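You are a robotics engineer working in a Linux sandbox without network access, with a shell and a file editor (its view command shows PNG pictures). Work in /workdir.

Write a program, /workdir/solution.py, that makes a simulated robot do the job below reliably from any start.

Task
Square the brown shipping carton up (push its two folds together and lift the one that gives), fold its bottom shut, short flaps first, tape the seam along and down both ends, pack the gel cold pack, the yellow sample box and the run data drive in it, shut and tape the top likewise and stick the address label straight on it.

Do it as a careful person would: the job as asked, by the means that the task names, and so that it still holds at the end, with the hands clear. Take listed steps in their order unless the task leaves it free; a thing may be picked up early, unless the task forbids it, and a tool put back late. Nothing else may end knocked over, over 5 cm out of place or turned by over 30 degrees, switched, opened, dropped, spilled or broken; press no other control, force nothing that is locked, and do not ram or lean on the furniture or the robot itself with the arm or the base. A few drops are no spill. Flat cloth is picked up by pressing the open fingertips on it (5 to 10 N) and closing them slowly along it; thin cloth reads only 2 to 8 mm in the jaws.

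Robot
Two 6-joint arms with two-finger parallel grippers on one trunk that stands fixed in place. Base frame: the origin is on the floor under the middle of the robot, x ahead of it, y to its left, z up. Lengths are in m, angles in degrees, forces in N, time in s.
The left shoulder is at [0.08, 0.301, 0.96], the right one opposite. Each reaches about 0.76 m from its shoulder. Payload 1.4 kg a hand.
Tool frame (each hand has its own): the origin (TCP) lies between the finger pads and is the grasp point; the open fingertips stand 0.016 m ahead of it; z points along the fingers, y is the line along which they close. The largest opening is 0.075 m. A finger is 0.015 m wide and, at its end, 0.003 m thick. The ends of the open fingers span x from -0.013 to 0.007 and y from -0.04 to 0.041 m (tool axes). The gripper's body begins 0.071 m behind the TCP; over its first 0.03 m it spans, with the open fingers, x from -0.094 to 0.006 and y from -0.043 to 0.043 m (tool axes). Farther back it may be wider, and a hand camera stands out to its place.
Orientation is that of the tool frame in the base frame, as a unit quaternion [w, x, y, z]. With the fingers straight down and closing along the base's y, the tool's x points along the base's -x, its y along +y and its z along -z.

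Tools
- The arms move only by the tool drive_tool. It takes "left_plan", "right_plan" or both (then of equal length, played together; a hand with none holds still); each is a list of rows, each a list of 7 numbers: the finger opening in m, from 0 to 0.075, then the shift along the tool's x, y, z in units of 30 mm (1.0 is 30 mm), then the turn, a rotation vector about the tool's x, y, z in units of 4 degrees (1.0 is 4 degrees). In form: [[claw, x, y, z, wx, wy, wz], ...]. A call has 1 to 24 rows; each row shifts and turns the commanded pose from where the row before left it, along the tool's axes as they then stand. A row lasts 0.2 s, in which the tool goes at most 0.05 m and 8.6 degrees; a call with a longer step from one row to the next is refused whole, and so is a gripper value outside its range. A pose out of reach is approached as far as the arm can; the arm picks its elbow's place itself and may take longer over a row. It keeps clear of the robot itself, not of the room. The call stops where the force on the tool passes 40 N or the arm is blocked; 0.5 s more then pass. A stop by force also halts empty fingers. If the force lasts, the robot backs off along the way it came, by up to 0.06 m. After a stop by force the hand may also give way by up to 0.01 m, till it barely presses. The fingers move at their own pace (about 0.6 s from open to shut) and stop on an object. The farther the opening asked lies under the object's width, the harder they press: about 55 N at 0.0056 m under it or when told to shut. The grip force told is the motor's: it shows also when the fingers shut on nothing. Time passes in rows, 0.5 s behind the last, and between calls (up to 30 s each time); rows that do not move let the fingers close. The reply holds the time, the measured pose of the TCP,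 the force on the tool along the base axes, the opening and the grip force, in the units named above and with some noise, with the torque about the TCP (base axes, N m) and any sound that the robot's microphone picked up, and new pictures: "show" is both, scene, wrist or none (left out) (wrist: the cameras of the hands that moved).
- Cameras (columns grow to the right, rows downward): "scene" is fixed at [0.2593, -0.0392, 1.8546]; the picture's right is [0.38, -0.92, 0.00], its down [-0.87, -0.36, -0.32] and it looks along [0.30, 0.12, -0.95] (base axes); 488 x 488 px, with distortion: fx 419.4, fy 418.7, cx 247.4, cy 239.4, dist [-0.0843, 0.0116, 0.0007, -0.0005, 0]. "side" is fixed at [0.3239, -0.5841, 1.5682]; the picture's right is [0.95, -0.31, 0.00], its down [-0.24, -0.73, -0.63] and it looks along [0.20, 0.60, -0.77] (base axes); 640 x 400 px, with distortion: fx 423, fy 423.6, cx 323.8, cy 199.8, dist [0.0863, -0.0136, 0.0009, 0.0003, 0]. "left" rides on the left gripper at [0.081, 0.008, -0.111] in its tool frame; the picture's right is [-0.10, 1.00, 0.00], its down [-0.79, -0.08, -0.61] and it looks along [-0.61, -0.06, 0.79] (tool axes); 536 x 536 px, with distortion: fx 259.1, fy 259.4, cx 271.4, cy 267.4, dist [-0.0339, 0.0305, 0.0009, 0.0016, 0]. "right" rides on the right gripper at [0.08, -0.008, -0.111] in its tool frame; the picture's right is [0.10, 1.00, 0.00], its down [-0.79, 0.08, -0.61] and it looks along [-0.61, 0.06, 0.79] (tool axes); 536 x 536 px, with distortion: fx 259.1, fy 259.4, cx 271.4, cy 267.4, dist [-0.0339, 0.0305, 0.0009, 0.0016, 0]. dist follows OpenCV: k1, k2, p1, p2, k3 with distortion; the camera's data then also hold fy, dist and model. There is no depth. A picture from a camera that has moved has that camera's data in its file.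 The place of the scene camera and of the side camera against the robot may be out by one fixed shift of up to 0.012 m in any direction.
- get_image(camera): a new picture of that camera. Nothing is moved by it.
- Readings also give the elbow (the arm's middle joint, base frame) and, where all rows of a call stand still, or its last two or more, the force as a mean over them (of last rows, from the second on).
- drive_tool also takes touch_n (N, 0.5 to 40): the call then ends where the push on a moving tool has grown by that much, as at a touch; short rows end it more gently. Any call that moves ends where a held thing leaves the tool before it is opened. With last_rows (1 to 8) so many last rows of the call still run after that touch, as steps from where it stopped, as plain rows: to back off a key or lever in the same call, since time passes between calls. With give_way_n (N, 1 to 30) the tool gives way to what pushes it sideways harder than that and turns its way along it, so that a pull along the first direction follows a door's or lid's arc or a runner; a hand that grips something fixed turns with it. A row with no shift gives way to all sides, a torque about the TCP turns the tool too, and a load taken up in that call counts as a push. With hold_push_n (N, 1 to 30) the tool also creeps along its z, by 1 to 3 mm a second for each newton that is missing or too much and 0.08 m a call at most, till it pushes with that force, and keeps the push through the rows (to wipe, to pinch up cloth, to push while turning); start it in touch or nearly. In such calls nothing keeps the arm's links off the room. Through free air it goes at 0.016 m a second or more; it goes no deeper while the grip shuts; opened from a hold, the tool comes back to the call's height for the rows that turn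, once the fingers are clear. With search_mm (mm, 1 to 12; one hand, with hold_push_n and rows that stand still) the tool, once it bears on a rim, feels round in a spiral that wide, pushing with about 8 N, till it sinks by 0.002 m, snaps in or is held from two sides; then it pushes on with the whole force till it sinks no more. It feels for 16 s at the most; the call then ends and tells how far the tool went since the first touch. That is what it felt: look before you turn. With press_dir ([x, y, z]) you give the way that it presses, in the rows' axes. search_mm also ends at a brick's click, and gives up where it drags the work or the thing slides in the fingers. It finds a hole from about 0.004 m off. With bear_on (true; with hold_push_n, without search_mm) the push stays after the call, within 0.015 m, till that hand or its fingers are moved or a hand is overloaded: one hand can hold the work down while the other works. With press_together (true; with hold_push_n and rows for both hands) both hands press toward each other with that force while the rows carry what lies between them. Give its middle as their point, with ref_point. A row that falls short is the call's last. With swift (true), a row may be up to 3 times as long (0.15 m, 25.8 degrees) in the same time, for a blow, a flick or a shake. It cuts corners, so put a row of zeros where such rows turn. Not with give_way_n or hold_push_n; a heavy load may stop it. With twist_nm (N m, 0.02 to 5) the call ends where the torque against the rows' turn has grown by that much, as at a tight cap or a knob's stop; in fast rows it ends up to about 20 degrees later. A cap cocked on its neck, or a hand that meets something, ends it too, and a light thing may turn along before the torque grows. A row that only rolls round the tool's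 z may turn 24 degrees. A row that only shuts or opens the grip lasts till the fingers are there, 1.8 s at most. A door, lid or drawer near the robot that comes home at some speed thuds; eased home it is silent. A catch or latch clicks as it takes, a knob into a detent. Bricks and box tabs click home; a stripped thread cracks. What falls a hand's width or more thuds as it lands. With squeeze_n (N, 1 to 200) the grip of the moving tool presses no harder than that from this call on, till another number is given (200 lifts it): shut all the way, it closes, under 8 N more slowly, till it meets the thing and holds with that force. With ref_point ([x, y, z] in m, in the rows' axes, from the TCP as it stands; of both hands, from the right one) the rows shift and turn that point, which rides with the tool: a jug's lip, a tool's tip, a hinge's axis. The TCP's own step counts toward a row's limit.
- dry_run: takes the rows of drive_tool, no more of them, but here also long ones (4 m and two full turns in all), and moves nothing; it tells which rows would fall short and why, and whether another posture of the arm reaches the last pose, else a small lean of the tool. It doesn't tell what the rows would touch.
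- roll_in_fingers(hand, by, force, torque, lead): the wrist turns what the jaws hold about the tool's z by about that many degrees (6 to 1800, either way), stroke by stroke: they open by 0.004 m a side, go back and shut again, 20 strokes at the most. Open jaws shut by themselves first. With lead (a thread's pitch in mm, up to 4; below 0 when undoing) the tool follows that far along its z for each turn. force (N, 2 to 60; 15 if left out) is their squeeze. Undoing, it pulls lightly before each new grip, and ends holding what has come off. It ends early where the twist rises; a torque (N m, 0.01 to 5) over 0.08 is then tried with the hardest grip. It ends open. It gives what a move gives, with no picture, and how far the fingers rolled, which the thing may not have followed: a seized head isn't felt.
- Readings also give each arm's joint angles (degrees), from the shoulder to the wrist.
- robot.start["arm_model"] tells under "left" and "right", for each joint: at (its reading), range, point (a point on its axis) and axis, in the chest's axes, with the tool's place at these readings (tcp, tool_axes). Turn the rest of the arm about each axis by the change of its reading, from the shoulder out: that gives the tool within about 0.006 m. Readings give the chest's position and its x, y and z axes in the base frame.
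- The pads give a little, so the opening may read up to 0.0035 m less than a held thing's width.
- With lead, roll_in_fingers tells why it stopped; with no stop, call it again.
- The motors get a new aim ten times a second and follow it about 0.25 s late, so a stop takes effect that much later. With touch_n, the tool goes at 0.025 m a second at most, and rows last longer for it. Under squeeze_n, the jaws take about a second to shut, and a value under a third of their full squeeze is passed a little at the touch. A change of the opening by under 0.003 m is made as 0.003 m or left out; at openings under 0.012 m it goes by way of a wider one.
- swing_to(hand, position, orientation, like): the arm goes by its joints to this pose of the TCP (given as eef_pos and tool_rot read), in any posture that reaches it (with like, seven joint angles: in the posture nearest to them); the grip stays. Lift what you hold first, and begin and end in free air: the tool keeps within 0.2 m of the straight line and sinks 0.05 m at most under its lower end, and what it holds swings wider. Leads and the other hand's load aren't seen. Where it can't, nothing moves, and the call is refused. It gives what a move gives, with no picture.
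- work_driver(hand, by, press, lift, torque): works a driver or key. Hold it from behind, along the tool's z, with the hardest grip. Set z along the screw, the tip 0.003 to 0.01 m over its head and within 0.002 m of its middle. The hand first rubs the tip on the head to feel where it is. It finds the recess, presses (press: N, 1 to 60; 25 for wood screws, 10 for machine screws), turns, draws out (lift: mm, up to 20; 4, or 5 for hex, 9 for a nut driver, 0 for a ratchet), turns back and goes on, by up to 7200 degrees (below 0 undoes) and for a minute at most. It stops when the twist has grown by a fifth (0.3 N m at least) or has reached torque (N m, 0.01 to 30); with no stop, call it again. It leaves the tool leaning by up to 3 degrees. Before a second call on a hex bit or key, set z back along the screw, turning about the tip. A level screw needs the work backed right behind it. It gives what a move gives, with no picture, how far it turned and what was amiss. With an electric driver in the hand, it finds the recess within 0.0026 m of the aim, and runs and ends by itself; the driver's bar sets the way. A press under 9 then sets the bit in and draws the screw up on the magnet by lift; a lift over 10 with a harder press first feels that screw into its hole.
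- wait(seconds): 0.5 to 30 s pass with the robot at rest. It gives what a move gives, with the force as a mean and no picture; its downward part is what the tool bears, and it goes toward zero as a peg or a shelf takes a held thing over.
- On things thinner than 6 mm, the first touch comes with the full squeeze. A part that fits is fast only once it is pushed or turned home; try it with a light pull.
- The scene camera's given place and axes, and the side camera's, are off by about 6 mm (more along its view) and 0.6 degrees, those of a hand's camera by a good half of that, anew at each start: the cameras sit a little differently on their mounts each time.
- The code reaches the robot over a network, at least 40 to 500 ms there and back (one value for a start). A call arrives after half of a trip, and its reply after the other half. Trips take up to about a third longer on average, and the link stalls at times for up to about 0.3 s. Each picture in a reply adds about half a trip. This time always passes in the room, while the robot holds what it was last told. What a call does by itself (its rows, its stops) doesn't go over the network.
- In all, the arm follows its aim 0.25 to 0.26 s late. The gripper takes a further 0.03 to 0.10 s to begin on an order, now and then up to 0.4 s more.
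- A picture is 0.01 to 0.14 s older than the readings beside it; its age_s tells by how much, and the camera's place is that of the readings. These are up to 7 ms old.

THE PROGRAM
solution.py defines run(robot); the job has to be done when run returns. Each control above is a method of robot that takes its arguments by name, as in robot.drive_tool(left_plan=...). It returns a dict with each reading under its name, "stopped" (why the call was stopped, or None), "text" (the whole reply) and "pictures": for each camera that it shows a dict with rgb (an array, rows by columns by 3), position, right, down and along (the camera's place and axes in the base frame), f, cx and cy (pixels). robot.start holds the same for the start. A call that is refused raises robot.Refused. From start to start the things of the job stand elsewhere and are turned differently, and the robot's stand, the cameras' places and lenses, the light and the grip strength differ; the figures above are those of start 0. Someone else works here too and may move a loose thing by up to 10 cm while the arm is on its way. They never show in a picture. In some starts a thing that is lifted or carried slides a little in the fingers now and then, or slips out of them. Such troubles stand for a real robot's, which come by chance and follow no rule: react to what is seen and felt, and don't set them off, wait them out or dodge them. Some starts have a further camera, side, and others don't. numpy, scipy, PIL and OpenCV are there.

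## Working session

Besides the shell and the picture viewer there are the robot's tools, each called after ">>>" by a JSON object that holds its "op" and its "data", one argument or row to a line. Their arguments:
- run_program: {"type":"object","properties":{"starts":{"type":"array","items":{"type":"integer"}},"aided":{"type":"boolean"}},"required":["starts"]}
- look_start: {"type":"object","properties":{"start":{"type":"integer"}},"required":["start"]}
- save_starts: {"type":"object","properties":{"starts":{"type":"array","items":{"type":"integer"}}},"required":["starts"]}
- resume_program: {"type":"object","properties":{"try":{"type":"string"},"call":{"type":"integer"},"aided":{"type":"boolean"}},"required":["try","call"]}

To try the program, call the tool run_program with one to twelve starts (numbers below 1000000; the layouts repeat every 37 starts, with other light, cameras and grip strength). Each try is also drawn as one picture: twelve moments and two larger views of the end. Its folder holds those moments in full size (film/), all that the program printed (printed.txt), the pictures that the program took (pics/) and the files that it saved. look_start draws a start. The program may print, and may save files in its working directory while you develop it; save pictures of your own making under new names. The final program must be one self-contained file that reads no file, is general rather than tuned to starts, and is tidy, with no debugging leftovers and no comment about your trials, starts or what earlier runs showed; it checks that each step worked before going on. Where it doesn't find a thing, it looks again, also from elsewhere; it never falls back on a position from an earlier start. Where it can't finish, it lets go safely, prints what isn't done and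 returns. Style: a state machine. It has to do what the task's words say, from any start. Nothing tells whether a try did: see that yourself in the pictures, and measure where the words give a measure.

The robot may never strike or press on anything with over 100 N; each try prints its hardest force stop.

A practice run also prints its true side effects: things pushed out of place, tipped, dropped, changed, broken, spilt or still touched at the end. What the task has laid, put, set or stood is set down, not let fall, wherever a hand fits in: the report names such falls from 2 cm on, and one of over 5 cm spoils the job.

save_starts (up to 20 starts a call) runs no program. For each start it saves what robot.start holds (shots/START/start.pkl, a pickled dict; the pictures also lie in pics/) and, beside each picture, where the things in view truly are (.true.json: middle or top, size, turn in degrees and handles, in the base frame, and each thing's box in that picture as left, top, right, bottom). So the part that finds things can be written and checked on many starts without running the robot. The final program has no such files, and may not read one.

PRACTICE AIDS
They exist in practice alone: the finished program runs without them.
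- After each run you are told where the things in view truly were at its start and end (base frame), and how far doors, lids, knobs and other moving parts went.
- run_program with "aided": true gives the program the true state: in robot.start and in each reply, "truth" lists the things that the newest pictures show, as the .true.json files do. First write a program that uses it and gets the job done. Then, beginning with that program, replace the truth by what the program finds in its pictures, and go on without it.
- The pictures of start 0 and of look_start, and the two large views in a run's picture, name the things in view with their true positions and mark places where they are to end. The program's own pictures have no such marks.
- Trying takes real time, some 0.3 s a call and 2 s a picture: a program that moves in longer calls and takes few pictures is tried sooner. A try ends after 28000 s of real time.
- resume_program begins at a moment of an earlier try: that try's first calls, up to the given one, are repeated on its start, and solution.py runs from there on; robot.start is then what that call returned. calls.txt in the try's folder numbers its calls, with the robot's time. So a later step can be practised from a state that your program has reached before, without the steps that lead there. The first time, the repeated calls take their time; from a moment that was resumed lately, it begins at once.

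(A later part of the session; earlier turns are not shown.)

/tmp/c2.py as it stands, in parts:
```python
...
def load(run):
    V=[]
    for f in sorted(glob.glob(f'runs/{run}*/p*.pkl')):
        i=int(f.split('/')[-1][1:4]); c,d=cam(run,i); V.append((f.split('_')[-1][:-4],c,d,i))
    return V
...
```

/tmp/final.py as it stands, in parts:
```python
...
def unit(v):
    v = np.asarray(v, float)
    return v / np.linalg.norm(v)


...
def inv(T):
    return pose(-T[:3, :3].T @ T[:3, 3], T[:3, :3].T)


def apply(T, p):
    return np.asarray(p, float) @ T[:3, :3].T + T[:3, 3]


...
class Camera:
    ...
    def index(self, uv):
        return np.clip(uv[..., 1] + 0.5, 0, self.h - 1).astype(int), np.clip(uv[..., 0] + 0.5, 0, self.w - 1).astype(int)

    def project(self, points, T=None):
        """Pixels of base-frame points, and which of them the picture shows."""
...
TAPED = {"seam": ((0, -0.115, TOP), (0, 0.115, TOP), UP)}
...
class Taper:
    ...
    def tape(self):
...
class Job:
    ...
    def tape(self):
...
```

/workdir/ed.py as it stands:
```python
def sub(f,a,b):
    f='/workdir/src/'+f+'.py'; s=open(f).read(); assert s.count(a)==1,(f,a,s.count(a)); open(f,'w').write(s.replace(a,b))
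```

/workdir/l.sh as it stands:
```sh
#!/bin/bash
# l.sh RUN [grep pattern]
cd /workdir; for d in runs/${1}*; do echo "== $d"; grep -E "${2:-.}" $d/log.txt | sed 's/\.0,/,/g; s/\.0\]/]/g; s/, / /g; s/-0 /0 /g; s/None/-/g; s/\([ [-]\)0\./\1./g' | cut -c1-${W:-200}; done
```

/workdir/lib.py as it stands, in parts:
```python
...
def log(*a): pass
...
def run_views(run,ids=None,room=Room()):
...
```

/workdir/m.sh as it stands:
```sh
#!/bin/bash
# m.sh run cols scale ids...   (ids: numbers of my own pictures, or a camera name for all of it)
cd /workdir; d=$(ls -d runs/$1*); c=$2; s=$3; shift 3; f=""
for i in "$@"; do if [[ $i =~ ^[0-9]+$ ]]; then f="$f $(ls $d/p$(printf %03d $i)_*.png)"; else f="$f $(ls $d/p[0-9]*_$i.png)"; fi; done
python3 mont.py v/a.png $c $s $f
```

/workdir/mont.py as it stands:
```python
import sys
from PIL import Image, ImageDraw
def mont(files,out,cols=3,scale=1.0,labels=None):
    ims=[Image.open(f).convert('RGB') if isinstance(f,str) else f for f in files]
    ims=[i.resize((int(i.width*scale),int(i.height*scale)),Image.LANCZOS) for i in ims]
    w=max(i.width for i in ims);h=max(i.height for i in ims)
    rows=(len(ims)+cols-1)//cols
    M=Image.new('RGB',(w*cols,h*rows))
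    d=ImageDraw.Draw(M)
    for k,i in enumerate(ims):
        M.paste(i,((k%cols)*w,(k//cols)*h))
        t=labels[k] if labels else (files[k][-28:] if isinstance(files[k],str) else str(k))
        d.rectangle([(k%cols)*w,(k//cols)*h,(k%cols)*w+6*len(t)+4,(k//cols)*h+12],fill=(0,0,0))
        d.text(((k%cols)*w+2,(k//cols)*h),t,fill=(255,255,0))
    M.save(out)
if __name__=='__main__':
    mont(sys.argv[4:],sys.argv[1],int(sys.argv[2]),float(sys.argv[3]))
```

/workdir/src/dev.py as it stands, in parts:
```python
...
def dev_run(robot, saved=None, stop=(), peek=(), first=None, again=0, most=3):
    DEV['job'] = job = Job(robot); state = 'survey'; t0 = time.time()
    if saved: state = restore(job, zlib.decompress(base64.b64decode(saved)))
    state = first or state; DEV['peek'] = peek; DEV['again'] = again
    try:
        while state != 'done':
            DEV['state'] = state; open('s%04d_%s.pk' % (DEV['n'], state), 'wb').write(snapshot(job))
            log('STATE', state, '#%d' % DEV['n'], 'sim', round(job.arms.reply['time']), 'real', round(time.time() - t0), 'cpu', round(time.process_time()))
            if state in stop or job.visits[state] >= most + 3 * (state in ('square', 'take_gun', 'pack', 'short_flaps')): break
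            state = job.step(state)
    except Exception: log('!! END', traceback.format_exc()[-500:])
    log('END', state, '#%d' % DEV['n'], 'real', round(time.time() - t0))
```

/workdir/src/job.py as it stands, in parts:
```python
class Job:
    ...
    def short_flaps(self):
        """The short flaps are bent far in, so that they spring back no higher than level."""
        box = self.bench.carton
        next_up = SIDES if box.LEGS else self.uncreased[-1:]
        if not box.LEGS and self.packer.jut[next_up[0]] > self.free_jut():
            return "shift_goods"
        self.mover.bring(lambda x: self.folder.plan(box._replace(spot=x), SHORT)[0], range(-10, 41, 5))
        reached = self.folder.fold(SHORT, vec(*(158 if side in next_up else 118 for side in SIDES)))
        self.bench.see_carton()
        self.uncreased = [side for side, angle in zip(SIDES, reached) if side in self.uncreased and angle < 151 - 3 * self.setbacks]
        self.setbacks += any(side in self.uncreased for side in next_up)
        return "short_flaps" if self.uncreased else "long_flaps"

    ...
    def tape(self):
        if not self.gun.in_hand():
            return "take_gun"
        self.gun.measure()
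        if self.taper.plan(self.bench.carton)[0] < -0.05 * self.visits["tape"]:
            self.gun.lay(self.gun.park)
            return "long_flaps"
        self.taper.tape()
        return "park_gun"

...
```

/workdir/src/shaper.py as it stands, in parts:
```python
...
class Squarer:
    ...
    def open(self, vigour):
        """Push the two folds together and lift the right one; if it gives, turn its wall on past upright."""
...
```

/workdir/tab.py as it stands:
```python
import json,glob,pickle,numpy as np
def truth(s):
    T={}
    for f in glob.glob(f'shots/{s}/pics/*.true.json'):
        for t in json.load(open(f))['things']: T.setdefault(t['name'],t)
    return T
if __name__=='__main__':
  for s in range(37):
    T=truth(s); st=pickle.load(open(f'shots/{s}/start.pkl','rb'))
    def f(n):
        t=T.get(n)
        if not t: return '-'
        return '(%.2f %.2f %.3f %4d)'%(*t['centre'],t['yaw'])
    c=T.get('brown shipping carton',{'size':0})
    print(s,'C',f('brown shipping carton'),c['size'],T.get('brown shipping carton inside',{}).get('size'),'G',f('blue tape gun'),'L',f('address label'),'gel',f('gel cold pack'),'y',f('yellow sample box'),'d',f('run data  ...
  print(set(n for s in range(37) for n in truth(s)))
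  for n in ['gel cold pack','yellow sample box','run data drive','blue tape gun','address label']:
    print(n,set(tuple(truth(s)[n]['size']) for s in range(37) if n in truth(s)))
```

View /workdir/v/a.png

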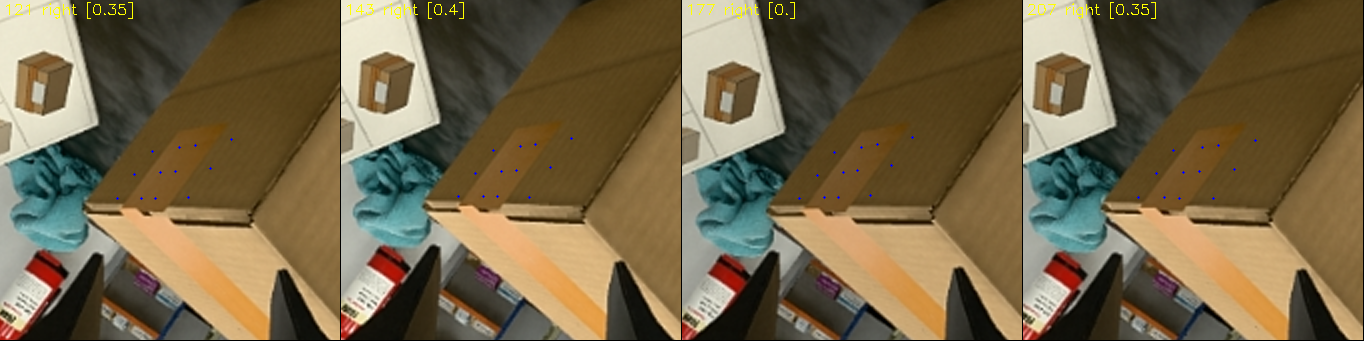

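```bash
cd /workdir && cat > /tmp/a.py <<'EOF'
from lib import *
import re
from multiprocessing import Pool
def one(d):
    run=d.split('/')[1]; lines=open(d).read().split('\n'); out=[]; taped=False; state=None
    for i,l in enumerate(lines):
        if l.startswith('STATE'):
            state=l.split()[1]
            if state=='tape': taped=True
            if state=='pack': taped=False
        m=re.match(r'SEE p(\d+) (Inverted|Upright) (\[.*?\]) (\[.*?\]) ([\d.]+)',l)
        if m and float(m[5])>.65 and (state=='park_gun' or (not taped and state in('short_flaps','long_flaps'))):
            p=int(m[1]); box=globals()[m[2]](np.array(eval(m[3])),eval(m[4]))
            for v in run_views(run,range(p-3,p+3)):
                if v.d['state']!=state or (v.i>p and state!='park_gun'): continue
                for face,(a,b,n) in TAPED.items():
                    if face=='seam' and not taped: continue
                    P=apply(box.frame,np.linspace(a,b,20)+np.outer((-.04,-.008,.008,.04),(1,0,0))[:,None]); uv,seen=v.project(P)
                    c=np.log(cv2.GaussianBlur(v.rgb+10.,(0,0),1.5)[v.index(uv)])[:,seen.all(0)]
                    if c.shape[1]>11 and unit(apply(inv(box.frame),v.T[:3,3])-a)@n>.15: out.append((run,p,v.i,v.name,face,taped,c))
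    return out
D=[d for d in sorted(glob.glob('runs/0[78]*/log.txt')) if int(d[5:8])>=74]
with Pool(2) as p: X=sum(p.map(one,D),[])
pickle.dump(X,open('/tmp/tape.pk','wb')); print(len(X))
EOF
./p /tmp/a.py; cat > /tmp/b.py <<'EOF'
import pickle,numpy as np
X=pickle.load(open('/tmp/tape.pk','rb'))
def share(c,ws):
    ok=0
    for w,t in ws:
        d=c@np.array(w); ok=ok|(np.minimum(d[1]-d[0],d[2]-d[3])>t)
    return ok.mean()
for ws in ([((1,0,-1),.04)],[((1,-1,0),.03)],[((1,-1,0),.04)],[((1,-1,0),.05)],[((1,-.7,-.3),.04)],[((1,-.8,-.2),.03)],[((1,-1,0),.04),((1,0,-1),.05)]):
    G={}
    for run,p,i,n,face,t,c in X: G.setdefault((run,p,face,t),[]).append(share(c,ws))
    pos=[(k[0][1:],k[1],k[2][0],round(max(v),2)) for k,v in G.items() if k[3] and max(v)<.9]; neg=sorted(round(max(v),2) for k,v in G.items() if not k[3])
    print(ws,sum(k[3] for k in G),len(neg),'neg top',[float(x) for x in neg[-5:]],'\n   weak pos',str(pos).replace('np.float64','').replace("'",'').replace('_start',':'))
EOF
python3 /tmp/b.py
```

```text
734
[((1, 0, -1), 0.04)] 136 260 neg top [0.6, 0.6, 0.6, 0.6, 0.7] 
   weak pos [(80:106, 112, s, (0.3)), (80:106, 112, r, (0.0)), (80:106, 142, s, (0.7)), (80:106, 142, r, (0.0)), (80:94, 102, r, (0.0)), (80:94, 122, r, (0.4)), (81:74, 120, r, (0.35)), (81:74, 142, r, (0.4)), (81:74, 176, r, (0.0)), (81:74, 206, r, (0.35))]
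[((1, -1, 0), 0.03)] 136 260 neg top [0.4, 0.4, 0.45, 0.45, 0.5] 
   weak pos [(80:106, 112, s, (0.25)), (80:106, 112, r, (0.0)), (80:106, 142, s, (0.7)), (80:106, 142, r, (0.0)), (80:94, 102, r, (0.0)), (80:94, 122, r, (0.35))]
[((1, -1, 0), 0.04)] 136 260 neg top [0.35, 0.35, 0.35, 0.4, 0.45] 
   weak pos [(80:106, 112, s, (0.25)), (80:106, 112, r, (0.0)), (80:106, 142, s, (0.7)), (80:106, 142, r, (0.0)), (80:94, 102, r, (0.0)), (80:94, 122, r, (0.35))]
[((1, -1, 0), 0.05)] 136 260 neg top [0.25, 0.3, 0.3, 0.35, 0.35] 
   weak pos [(80:106, 112, s, (0.25)), (80:106, 112, r, (0.0)), (80:106, 142, s, (0.7)), (80:106, 142, r, (0.0)), (80:79, 140, r, (0.85)), (80:94, 102, r, (0.0)), (80:94, 122, r, (0.35)), (81:74, 176, r, (0.2))]
[((1, -0.7, -0.3), 0.04)] 136 260 neg top [0.45, 0.5, 0.5, 0.5, 0.5] 
   weak pos [(80:106, 112, s, (0.25)), (80:106, 112, r, (0.0)), (80:106, 142, s, (0.7)), (80:106, 142, r, (0.0)), (80:94, 102, r, (0.0)), (80:94, 122, r, (0.4)), (81:74, 176, r, (0.1))]
[((1, -0.8, -0.2), 0.03)] 136 260 neg top [0.5, 0.5, 0.5, 0.5, 0.5] 
   weak pos [(80:106, 112, s, (0.3)), (80:106, 112, r, (0.0)), (80:106, 142, s, (0.7)), (80:106, 142, r, (0.0)), (80:94, 102, r, (0.0)), (80:94, 122, r, (0.4)), (81:74, 176, r, (0.55))]
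[((1, -1, 0), 0.04), ((1, 0, -1), 0.05)] 136 260 neg top [0.55, 0.6, 0.6, 0.6, 0.65] 
   weak pos [(80:106, 112, s, (0.3)), (80:106, 112, r, (0.0)), (80:106, 142, s, (0.7)), (80:106, 142, r, (0.0)), (80:94, 102, r, (0.0)), (80:94, 122, r, (0.4))]
```

```bash
cd /workdir && PYTHONPATH=. python3 - <<'EOF'
from ed import sub
sub('carton', '@ (1, 0, -1))', '@ (1, -1, 0))')
sub('carton', '> 0.04).mean()', '> 0.03).mean()')
sub('carton', 'a stripe of deeper orange than the card', 'a stripe that is redder than the card')
EOF
grep -h '^rips' runs/08[01]*/log.txt | sed "s/.*'right end': //; s/, 'seam'://; s/, 'left end'://" | awk -F'|' '{n=split($(NF-1),a," "); print $1, $(NF-3), "..", a[n-3],a[n-2],a[n-1],a[n], "|", $NF}' | sed -E 's/\/-?[0-9]+//g; s/\.0//g'
```

```text
0 2 3}   -4 -6 -5 -6 -6  .. 1! 0 0 0 |  -2 -2* -3* -3* -3 [-7, 0] [60, 0]
0 6 3}   -4 -5 -5 -5 -5  .. 0! 0* 0* 0 |  -4* -5 -4* -4* -4 [-7, 0] [60, 0]
2 9 1}   0 -3 -4* -5* -5  .. 1* 1* 2* 2 |  -3 -5 -6* -5 -5 [-30, 0] [60, 0]
2 9 3}   0 -1 -1* -4* -4  .. 3* 4* 5* 5 |  -7* -9* -8 -8* -8 [-30, 0] [60, 0]
3 9 3}   0* -1 -2*! -2* -2  .. 2* 2* 3* 3 |  -5* -7 -6* -6**! -6 [-18, 0] [54, 6]
2 9 3}   0 -3 -3* -3* -3  .. 0* 1* 2* 2 |  -8* -9 -9* -9* -9 [-7, 0] [60, 0]
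2 10 2}   3 1 1* 1* 1  .. 2* 2* 1* 1 |  -9* -11 -11* -11 -11 [-7, 0] [60, 0]
2 9 2}   4 2 2* 2* 1  .. 1* 1* 1* 1 |  -11 -15* -14* -14 -14 [-7, 0] [60, 0]
2 9 3}   -1 -3 -4* -3* -3  .. 0* 0* 0* 0 |  -8 -8* -7* -8* -7 [-30, 0] [54, 6]
3 9 3}   -3* -4 -4*! -4* -4  .. 0* 0** 0* 0 |  -6* -7 -7* -7**! -7 [-30, 0] [54, 6]
3 9 3}   0* 0 -1* -1* -1  .. 1* 0* 0* 0 |  -3* -4 -4* -4* -4 [-30, 0] [60, 0]
3 10 2}   0 0* 0*! 0* 0  .. 0* 0* 0* 0 |  -4 -5* -5 -5**! -5 [-30, 0] [54, 12]
2 9 3}   2 0 -1* -3* -3  .. -2* -2* -2** -2 |  -7* -8 -8* -9* -9 [-30, 0] [60, 0]
2 8 3}   -4 -5 -6* -7* -7  .. 1* 0* 0* 0 |  -3 -3* -4* -3* -3 [-7, 0] [54, 0]
3 8 3}   -2 -5* -5*! -5* -4  .. 0* 0* -1* 0 |  -3* -3 -3* -3**! -3 [-7, 0] [54, 6]
0 8 3}   -3 -5 -6 -6 -6  .. 1* 0** 0* 0 |  -4* -6 -5* -6* -6 [-30, 0] [60, 0]
1 10 1}   0 0 -1 -2 -1*  .. 0* 0** -1* -1 |  -7 -9 -9* -9 -9 [-30, 0] [60, 0]
2 9 2}   2 1 0* 0* 0  .. 1* 0** 0* 0 |  -10* -11 -11* -10 -10 [-30, 0] [60, 0]
2 8 2}   -4 -6 -6* -7* -7  .. 1* 0* 0* 0 |  -3 -3 -4* -4* -4 [-7, 0] [54, 12]
2 11 3}   -4 -6 -6* -6* -6  .. -1* -1* -1* -1 |  -4* -5 -5* -4* -4 [-7, 0] [60, 0]
3 8 3}   -5* -4 -5*! -4* -4  .. 0** 0* 0* 0 |  -3* -4 -4* -4**! -4 [-7, 0] [54, 12]
2 8 3}   -4 -4 -5* -5* -5  .. 2* 1* 0* 1 |  -1* -2 -2* -2* -2 [-30, 0] [60, 0]
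3 9 3}   -2* -2 -3*! -3* -3  .. 2* 1* 1* 1 |  -3* -4 -3* -3**! -3 [-30, 0] [54, 6]
2 9 2}   -2 -2 -3* -3* -3  .. 4* 4* 3* 3 |  -2* -2 -2 -1* -1 [-30, 0] [60, 0]
3 9 4}   0* 0 -1*! 0* 0  .. 3* 2* 3** 4 |  -3* -4 -4* -4*! -3* [-30, 0] [54, 6]
2 9 2}   -4 -5 -6* -8* -9  .. 0* 0* 0* 0 |  -2* -4 -3* -2 -2 [-30, 0] [54, 6]
3 8 3}   -2**! -3 -4*! -4* -4  .. 0* 0* 0* -1 |  -3* -3 -3* -3**! -3 [-30, 0] [54, 12]
2 9 3}   -4 -5 -5* -6* -6  .. 0* 0* 1* 1 |  -3* -4 -4* -4* -4 [-30, 0] [60, 0]
3 9 3}   -3* -3 -4*! -3* -4  .. 0* 0* 0* 0 |  -4* -5 -5* -5**! -5 [-18, 0] [54, 6]
2 8 3}   -6 -8 -8* -9* -9  .. -2* -3* -3* -3 |  -4* -4 -4* -4* -4 [-30, 0] [60, 0]
3 9 3}   -3* -3 -4*! -4* -4  .. -2* -3* -3** -3 |  -4* -5 -5* -5**! -5 [-30, 0] [54, 6]
2 9 3}   -4 -6 -6* -6* -7  .. 1* 2* 2* 2 |  0* -1* -2 -2* -2 [-30, 0] [60, 0]
3 9 3}   0* 0 0*! 0* -1  .. -1* 0* 0* 0 |  -4* -6 -6* -5**! -6 [-30, 0] [54, 6]
1 9 3}   -3 -7 -9* -11 -12  .. 0* 0* 0* 0 |  -6* -7 -7* -6* -6 [-7, 0] [60, 0]
2 9 2}   0 -1 -1* -1* -1  .. 1* 1* 1* 1 |  -11* -12* -12 -11 -12 [-7, 0] [60, 0]
2 10 3}   -1 -2 -3* -4* -4  .. 2* 0* 1* 1 |  -8 -10* -10* -9* -9 [-7, 0] [60, 0]
2 9 3}   -2 -3 -4* -4* -4  .. 1* 1* 0* 0 |  -8* -10 -9* -10* -10 [-7, 0] [60, 0]
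2 9 3}   -5 -7 -9* -12* -13  .. -2* -1** -2* -2 |  -6* -9 -9* -8* -8 [-30, 0] [60, 0]
3 8 3}   -2* -3 -7* -7* -7  .. -3* -2* -2* -2 |  -3* -5 -4* -4**! -4 [-30, 0] [54, 6]
2 8 3}   -5 -7 -7* -7* -8  .. 0* 0* 0* 0 |  -3* -3 -3* -3* -3 [-7, 0] [60, 0]
3 8 3}   -4* -4 -5*! -5* -5  .. -1* -1* -1* -1 |  -4* -5 -5* -5**! -5 [-7, 0] [54, 6]
2 8 3}   -3 -4 -4* -6* -6  .. 1* 0* 0* 1 |  -5* -8 -7* -6* -6 [-30, 0] [60, 0]
3 8 3}   -3* -4 -4*! -4* -3  .. 0* 0* 0* 0 |  -6* -7 -8* -7**! -7 [-7, 0] [54, 6]
```

```bash
cd /workdir && for r in 132 144; do W=200 ./l.sh 081_start$r 'label seen|label true|label out|STATE (lay|stick)'; done | cut -c1-150; cat src/see.py src/cam.py
```

```text
== runs/081_start132
label out p245 [-19 10 155] yaw -2 tilt 53 tcp [-56 27 183] .0 [-1 1 -1] 0
STATE lay_label #731 sim 1002 real 1984 cpu 48
label seen [-.002 .023 -2.333] .489 .64
label true p251 [-43 -1 54] yaw -4 tilt 11 tcp [-68 -48 68] .0 [2 2 -2] 0
STATE lay_label #743 sim 1018 real 2036 cpu 48
label seen False .334 .244
label true p257 [-19 2 64] yaw -1 tilt 35 tcp [-43 -43 69] .0 [2 1 -2] 0
label seen False .311 .064
label true p260 [-19 2 64] yaw -1 tilt 34 tcp [-43 -43 69] .0 [2 1 -2] 0
STATE lay_label #761 sim 1032 real 2091 cpu 49
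label seen [0 0 -2.823] .509 .59
label true p268 [-19 1 54] yaw -3 tilt 10 tcp [-43 -47 69] .0 [0 1 -1] 0
STATE stick_label #772 sim 1041 real 2120 cpu 50
label seen [.001 -.025 -3.616] .754 1.0
label true p271 [-19 1 52] yaw -3 tilt 0 tcp [-85 -80 69] .015 [1 2 -1] 0
== runs/081_start144
label out p250 [-18 22 147] yaw 0 tilt 59 tcp [-59 27 182] .0 [0 1 0] 0
STATE lay_label #708 sim 1062 real 2027 cpu 49
label seen False .398 .195
label true p256 [-41 6 57] yaw -2 tilt 25 tcp [-62 -46 76] .0 [2 2 -3] 0
label seen False .389 .184
label true p259 [-41 6 57] yaw -2 tilt 25 tcp [-62 -46 76] .0 [3 2 -4] 0
STATE lay_label #726 sim 1082 real 2093 cpu 50
label seen False .401 .289
label true p267 [-40 6 57] yaw -2 tilt 24 tcp [-61 -45 75] .0 [0 0 -2] 0
label seen False .398 .22
label true p270 [-40 6 57] yaw -2 tilt 24 tcp [-61 -45 75] .0 [0 0 -2] 0
STATE lay_label #743 sim 1097 real 2143 cpu 51
label seen False .408 .286
label true p278 [-39 6 57] yaw -1 tilt 24 tcp [-60 -44 75] .0 [-1 -1 -1] 0
label seen False .404 .207
label true p281 [-39 6 57] yaw -1 tilt 24 tcp [-60 -44 75] .0 [-1 -1 -1] 0
STATE lay_label #760 sim 1112 real 2196 cpu 52
label seen [0 -.005 .751] .406 .306
label true p289 [-39 6 57] yaw -1 tilt 24 tcp [-59 -44 75] .0 [-2 -2 -1] 0
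STATE stick_label #770 sim 1120 real 2225 cpu 52
label seen [.003 -.003 .721] .744 .979
label true p292 [-39 5 52] yaw 1 tilt 0 tcp [-115 -66 67] .015 [-4 -2 3] 0


def on_table(x):
    return pose((x[0], x[1], TABLE), rz(x[2]))


def frames(spots):
    return poses(spots * (1, 1, 0) + TABLE * UP, spins(2, spots[:, 2]))


def spot(T):
    return vec(T[0, 3], T[1, 3], heading(T[:3, 0]))


def showing(views, colour, points):
    """For each point, how much of a colour the pictures show there, and how many of them show the point."""
    total = count = 0
    for view in views:
        uv, seen = view.project(points)
        total, count = total + seen * view.like(colour)[view.index(uv)], count + seen
    return (total + 0.1) / (count + 0.3), count


def search(views, marks, centre, span, grain):
    """The spot on the table within a span round a centre where a thing's marks best meet their colours."""
    random, grain = np.random.default_rng(0), vec(grain[0], *grain)
    X = centre + span * random.uniform(-1, 1, (int(np.prod(2 * np.asarray(span) / grain + 1)) + 100, 3))
    for shrink in (0.7, 0.5, 0.3, 0.15, 0.07, 0):
        R, places = spins(2, X[:, 2]).transpose(0, 2, 1), X[:, None] * (1, 1, 0) + TABLE * UP
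        shares = [showing(views, colour, points @ R + places)[0].mean(1) for colour, points in marks]
        score = np.exp(np.log(shares).mean(0))
        best = X[np.argsort(-score)[:30]]
        X = np.vstack([best, np.repeat(best, 12, 0) + random.normal(0, shrink, (360, 3)) * np.minimum(grain, span)])
    return best[0], score.max()


def outline(polygons, count=8):
    """Samples along the sides of polygons: for each the point, one a little along and one a little inside."""
    sides = (np.roll(polygons, -1, 1) - polygons)[:, :, None]
    count = max(1, 4 * count // polygons.shape[1])
    p = polygons[:, :, None] + sides * ((np.arange(count) + 0.5) / count)[:, None]
    return np.stack([p, p + 0.01 * sides, p + 0.01 * (polygons.mean(1)[:, None, None] - p)], 3).reshape(-1, 3, 3)


def find_edges(view, T, colour, polygons, reach):
    """Where a colour ends near the silhouette of polygons: which samples, their pixels, normals and weights."""
    uv, seen = view.project(outline(polygons), T)
    normal = (uv[:, 1] - uv[:, 0])[:, ::-1] * (1, -1)
    normal *= -np.sign(((uv[:, 2] - uv[:, 0]) * normal).sum(1, keepdims=True))
    normal /= np.linalg.norm(normal, axis=1, keepdims=True) + 1e-9
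    which = np.flatnonzero(seen[:, 0] & ~view.cover(polygons, T)[view.index(uv[:, 0] + 2.2 * normal)])
    uv, normal, t = uv[which, 0], normal[which], np.arange(-reach - 3, reach + 4)
    if not len(which):
        return which, uv, normal, np.zeros(0)
    grid = (uv[:, None] + normal[:, None] * t[:, None]).astype(np.float32)
    strip = cv2.remap(view.rgb, grid[..., 0], grid[..., 1], cv2.INTER_LINEAR, borderMode=cv2.BORDER_REPLICATE)
    like, slope = likeness(strip, colour), np.linalg.norm(np.gradient(strip.astype(float), axis=1), axis=2)
    contrast = np.maximum((like[:, :-6] + like[:, 1:-5]) / 2 - np.minimum(like[:, 5:-1], like[:, 6:]), 0)
    score = contrast * slope[:, 3:-3] * np.exp(-0.7 * (t[3:-3] / reach) ** 2) * view.clear[view.index(grid[:, 6:])]
    rows, best = np.arange(len(uv)), score.argmax(1)
    before, peak, after = (slope[rows, best + k] for k in (2, 3, 4))
    shift = best - reach + np.clip((after - before) / (2 * np.maximum(2 * peak - before - after, 1e-3)), -1, 1)
    weight = (contrast[rows, best] > 0.25) * np.clip(score[rows, best] / 8 - 0.2, 0, 1)
    return which, uv + normal * shift[:, None], normal, weight


def fit_edges(scene, x, spread, reaches):
    """Bend unknowns, each within about its spread, till silhouettes lie on the pictures' edges.

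    scene(x) lists (view, its pose, colour, polygons). Gives the unknowns, the doubt left in each, and the share of
    the visible silhouettes that lies on an edge.
    """
    middle, spread = np.array(x, float), np.asarray(spread, float)
    x = middle.copy()

    def misses(x):
        return np.concatenate([((view.project(outline(polygons)[which, 0], T)[0] - pixels) * normal).sum(1)
                               for (view, T, _, polygons), (which, pixels, normal, _) in zip(scene(x), found)])

    for reach in reaches:
        found = [find_edges(*entry, reach) for entry in scene(x)]
        weight, miss = np.concatenate([edges[3] for edges in found]), misses(x)
        J = np.column_stack([misses(x + d) - miss for d in np.diag(spread * 1e-3)]) * 1e3
        step, scale = np.zeros(len(x)), max(1.0, reach / 5)
        for _ in range(6):
            w = weight / (scale ** 2 + (miss + J @ step) ** 2) / 3
            step = np.linalg.solve(J.T * w @ J + np.eye(len(x)), (middle - x) / spread - J.T * w @ miss)
        x, miss = x + step * spread, miss + J @ step
    doubt = np.sqrt(np.diag(np.linalg.inv(J.T * w @ J + np.eye(len(x))))) * spread
    return x, doubt, ((weight > 0) & (np.abs(miss) < 2.5)).sum() / max(len(miss), 1)


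def find(views, thing, centre, span):
    """The frame on the table of a thing that lies within a span round a spot, or None."""
    x, score = search(views, thing.marks, centre, span, thing.grain)
    x, doubt, share = fit_edges(lambda x: [(view, view.T, colour, apply(on_table(x), polygons))
                                           for view in views for colour, polygons in thing.parts],
                                x, (0.01, 0.01, 6), (9, 8, 5, 4, 3))
    find.last = x, score, doubt, share #D
    return on_table(x) if score > thing.least and share > 0.3 else None


def find_brink(views):
    """The frame of the table's front edge: the line on its top that shows as an edge in all the pictures."""
    X = np.array([(x, 0, yaw) for x in np.arange(0.14, 0.44, 0.004) for yaw in np.arange(-12, 12.1, 0.75)])
    pairs = np.array([[(x, y, 0) for y in np.arange(-0.5, 0.5, 0.025)] for x in (-0.006, 0.006)])
    points = np.array([apply(on_table(x), pairs) for x in X])
    total, count = 0, 100
    for view in views:
        uv, seen = view.project(points)
        grey = np.log(cv2.GaussianBlur(view.rgb.mean(2), (0, 0), 1) + 15)[view.index(uv)]
        seen = (seen & (view.like("card")[view.index(uv)] < 0.3)).all(1)
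        total, count = total + (seen * np.minimum(np.abs(grey[:, 0] - grey[:, 1]), 0.4)).sum(1), count + seen.sum(1)
    find_brink.last = (total / count).max(), np.median(total / count) #D
    return on_table(X[np.argmax(total / count)])


# Each colour as ramps over hue, saturation and value: none, full from, full to, none.
ANY_HUE = (-2, -1, 361, 362)
COLOURS = {
    "card": ((19, 25, 44, 50), (0.19, 0.28, 2, 3), (0.08, 0.18, 2, 3)),
    "lit card": ((21, 27, 45, 52), (0.17, 0.26, 0.56, 0.66), (0.35, 0.62, 2, 3)),
    "orange": ((17, 24, 42, 48), (0.42, 0.6, 2, 3), (0.15, 0.3, 2, 3)),
    "yellow": ((37, 44, 64, 72), (0.18, 0.42, 2, 3), (0.15, 0.3, 2, 3)),
    "blue": ((192, 203, 228, 240), (0.22, 0.42, 2, 3), (0.1, 0.2, 2, 3)),
    "white": (ANY_HUE, (-1, 0, 0.18, 0.3), (0.45, 0.8, 2, 3)),
    "paper": (ANY_HUE, (-1, 0, 0.22, 0.32), (0.3, 0.6, 2, 3)),
    "grey": (ANY_HUE, (-1, 0, 0.24, 0.34), (0.14, 0.28, 0.74, 0.9)),
    "dark": (ANY_HUE, (-1, 0, 0.25, 0.4), (-1, 0, 0.25, 0.8)),
    "plain": (ANY_HUE, (-1, 0, 0.2, 0.3), (-1, 0, 2, 3)),
}


def likeness(rgb, colour):
    """How much each pixel looks like a named colour, from 0 to 1."""
    hue, saturation, value = cv2.split(cv2.cvtColor(rgb.astype(np.float32) / 255, cv2.COLOR_RGB2HSV))
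    channels = hue, saturation * 1.5 * value / (value + 0.47), value
    return np.prod([np.interp(c, ramp, (0, 1, 1, 0)) for c, ramp in zip(channels, COLOURS[colour])], 0)


class Camera:
    """A picture with its lens and its place in the base frame."""

    def __init__(self, pic, name=None, joints=None):
        self.name, self.joints, self.rgb = name, joints, np.asarray(pic["rgb"])
        self.h, self.w = self.rgb.shape[:2]
        u, _, vt = np.linalg.svd(np.column_stack([pic["right"], pic["down"], pic["along"]]).astype(float))
        self.T = self.given = pose(np.asarray(pic["position"], float), u @ vt)
        self.K = np.array([[pic["f"], 0, pic["cx"]], [0, pic.get("fy", pic["f"]), pic["cy"]], [0, 0, 1.0]])
        self.dist = np.asarray(pic.get("dist", np.zeros(5)), float)
        self.clear = np.ones((self.h, self.w), bool)
        self.maps = {}

    def place(self, mount, faults=None):
        """Where the camera truly is, by its seat on its mount and, on a hand, by the faults of the arm."""
        T = self.given @ nudge(mount)
        return fk(self.name, self.joints, faults) @ inv(fk(self.name, self.joints, AS_READ)) @ T if self.name in SIDES else T

    def hide(self, centres, radii):
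        """Mark the pixels in which these balls stand."""
        rays = self.rays(np.stack(np.meshgrid(np.arange(1.5, self.w, 4), np.arange(1.5, self.h, 4)), -1))
        to = centres - self.T[:3, 3]
        square = (to * to).sum(1) - radii ** 2
        covered = (rays @ to[square > 0].T > np.sqrt(square[square > 0])).any(-1)
        self.clear &= cv2.resize(covered.astype(np.uint8), (self.w, self.h)) == 0

    def like(self, colour):
        if colour not in self.maps:
            self.maps[colour] = cv2.GaussianBlur(likeness(self.rgb, colour), (0, 0), 0.8)
        return self.maps[colour]

    def index(self, uv):
        return np.clip(uv[..., 1] + 0.5, 0, self.h - 1).astype(int), np.clip(uv[..., 0] + 0.5, 0, self.w - 1).astype(int)

    def project(self, points, T=None):
        """Pixels of base-frame points, and which of them the picture shows."""
        p = apply(inv(self.T if T is None else T), points)
        z = np.maximum(p[..., 2], 1e-4)
        x, y = np.clip(p[..., 0] / z, -3, 3), np.clip(p[..., 1] / z, -3, 3)
        k1, k2, p1, p2, k3 = self.dist
        r2 = x * x + y * y
        gain = 1 + r2 * (k1 + r2 * (k2 + r2 * k3))
        u = self.K[0, 0] * (x * gain + 2 * p1 * x * y + p2 * (r2 + 2 * x * x)) + self.K[0, 2]
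        v = self.K[1, 1] * (y * gain + p1 * (r2 + 2 * y * y) + 2 * p2 * x * y) + self.K[1, 2]
        widest = 1.5 * (self.w ** 2 + self.h ** 2) / (2 * self.K[0, 0]) ** 2
        inside = (p[..., 2] > 0.01) & (r2 < widest) & (u >= 0) & (v >= 0) & (u <= self.w - 1) & (v <= self.h - 1)
        uv = np.clip(np.stack([u, v], -1), -3000, 3000)
        return uv, inside & self.clear[self.index(uv)]

    def rays(self, pixels):
        pixels = np.asarray(pixels, float)
        n = cv2.undistortPoints(pixels.reshape(-1, 1, 2), self.K, self.dist).reshape(pixels.shape)
        d = np.insert(n, 2, 1, axis=-1) @ self.T[:3, :3].T
        return d / np.linalg.norm(d, axis=-1, keepdims=True)

    def cover(self, polygons, T=None):
        """Which pixels these convex polygons fill."""
        mask = np.zeros((self.h, self.w), np.uint8)
        for corners in self.project(polygons, T)[0]:
            cv2.fillConvexPoly(mask, np.round(corners * 8).astype(np.int32), 1, shift=3)
        return mask > 0
```

```bash
cd /workdir && for f in runs/0{79,80,81}*/log.txt; do grep -h -A1 'label seen' $f | grep -v '^--' | paste - - | sed -E "s/label seen //; s/label true//; s/\.0([],])/\1/g; s/0\.([0-9])/.\1/g; s/,//g; s/^/$(echo $f | cut -c7-17 | sed 's/_start/:/; s/\/.*//') /"; done | grep -v "^81:144\|^81:132" | cut -c1-140; ./m.sh 081_start132 3 1 249 250 251 266 269 271
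```

```text
80:40 [.006 -.01 -3.594] .711 .958	 p232 [-34 7 52] yaw -4 tilt 0 tcp [-70 -45 65] .0 [2 1 -2] 0
80:40 [-.001 0 -.063] .648 .986	 p238 [-45 1 52] yaw -1 tilt 0 tcp [-78 -54 64] .0 [2 2 -2] 0
80:40 [-.001 .001 -.28] .648 .976	 p241 [-45 1 52] yaw -1 tilt 0 tcp [-126 -67 68] .015 [-1 -1 1] 0
80:83 [.013 -.007 3.961] .612 .633	 p256 [-35 18 53] yaw 4 tilt 3 tcp [-70 -48 62] .0 [-0 0 -0] 0
80:83 [.001 .004 .586] .562 .617	 p262 [-46 5 53] yaw 1 tilt 3 tcp [-85 -58 62] .0 [6 4 -3] 0
80:83 [.001 .003 .899] .733 1.0	 p265 [-46 5 52] yaw 1 tilt 0 tcp [-134 -53 70] .015 [6 4 -4] 0
80:88 [.011 -.003 .406] .851 1.0	 p238 [-39 12 52] yaw 1 tilt 0 tcp [-73 -45 64] .0 [1 2 -1] 0
80:88 [.011 -.004 .518] .864 1.0	 p241 [-39 12 52] yaw 1 tilt 0 tcp [-122 -55 69] .015 [0 0 0] 0
81:106 [.015 .007 -1.401] .768 1.0	 p221 [-35 -12 52] yaw -1 tilt 0 tcp [-65 44 69] .0 [-0 -0 -1] 0
81:106 [-.002 -.003 .583] .755 .972	 p227 [-44 3 52] yaw 0 tilt 0 tcp [-75 59 68] .0 [1 2 -3] 0
81:106 [-.001 -.003 1.606] .761 .987	 p230 [-44 3 52] yaw 1 tilt 0 tcp [-129 69 69] .015 [1 2 -1] 0
81:127 [.003 -.005 -5.179] .838 .965	 p253 [-37 6 52] yaw -5 tilt 0 tcp [-71 -47 63] .0 [3 2 -2] 0
81:127 [.001 -.002 .042] .807 .927	 p259 [-41 4 52] yaw 0 tilt 0 tcp [-70 -53 63] .0 [1 0 -0] 0
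81:127 [.001 -.002 -.071] .809 .891	 p262 [-41 4 52] yaw 0 tilt 0 tcp [-120 -70 67] .015 [3 3 -2] 0
81:134 [.013 -.009 3.76] .611 .525	 p232 [-34 18 53] yaw 4 tilt 2 tcp [-70 -48 64] .0 [1 1 -1] 0
81:134 [.003 .001 -.93] .594 .603	 p238 [-43 8 53] yaw 1 tilt 2 tcp [-83 -55 64] .0 [4 2 -2] 0
81:134 [.006 -0 -.792] .796 .986	 p241 [-43 8 52] yaw 0 tilt 0 tcp [-136 -49 66] .015 [4 3 -2] 0
81:136 [.009 -.004 -1.91] .808 .965	 p239 [-38 11 52] yaw -2 tilt 0 tcp [-70 -46 63] .0 [1 1 -1] 0
81:136 [.009 -.004 -2.192] .812 .953	 p242 [-38 11 52] yaw -2 tilt 0 tcp [-120 -57 67] .015 [1 1 -1] 0
81:38 [.007 .002 -1.738] .548 .543	 p230 [-41 7 52] yaw -1 tilt 1 tcp [-71 -47 62] .0 [1 1 -1] 0
81:38 [.006 0 -2.34] .793 .99	 p233 [-42 6 52] yaw -2 tilt 0 tcp [-121 -57 67] .015 [2 1 -1] 0
81:85 [.011 -.001 .706] .763 1.0	 p267 [-42 12 52] yaw 0 tilt 0 tcp [-70 -46 60] .0 [-2 -1 1] 0
81:85 [.011 -.002 .667] .766 .971	 p270 [-42 12 52] yaw 0 tilt 0 tcp [-120 -55 68] .015 [-2 -1 2] 0
81:88 [.008 -.009 .543] .854 .982	 p235 [-33 9 52] yaw 1 tilt 0 tcp [-67 -47 65] .0 [-0 -1 0] 0
81:88 [.001 .003 -.167] .8 .982	 p241 [-45 3 52] yaw 0 tilt 0 tcp [-79 -55 64] .0 [0 1 -1] 0
81:88 [.001 .003 -.237] .82 .953	 p244 [-45 3 52] yaw 0 tilt 0 tcp [-129 -63 66] .015 [-2 -1 1] 0
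81:94 [.012 -.004 .772] .736 1.0	 p251 [-39 13 52] yaw 1 tilt 0 tcp [-70 -44 62] .0 [-0 -0 -0] 0
81:94 [.012 -.005 .981] .74 1.0	 p254 [-39 13 52] yaw 0 tilt 0 tcp [-119 -56 67] .015 [-1 -1 1] 0
```

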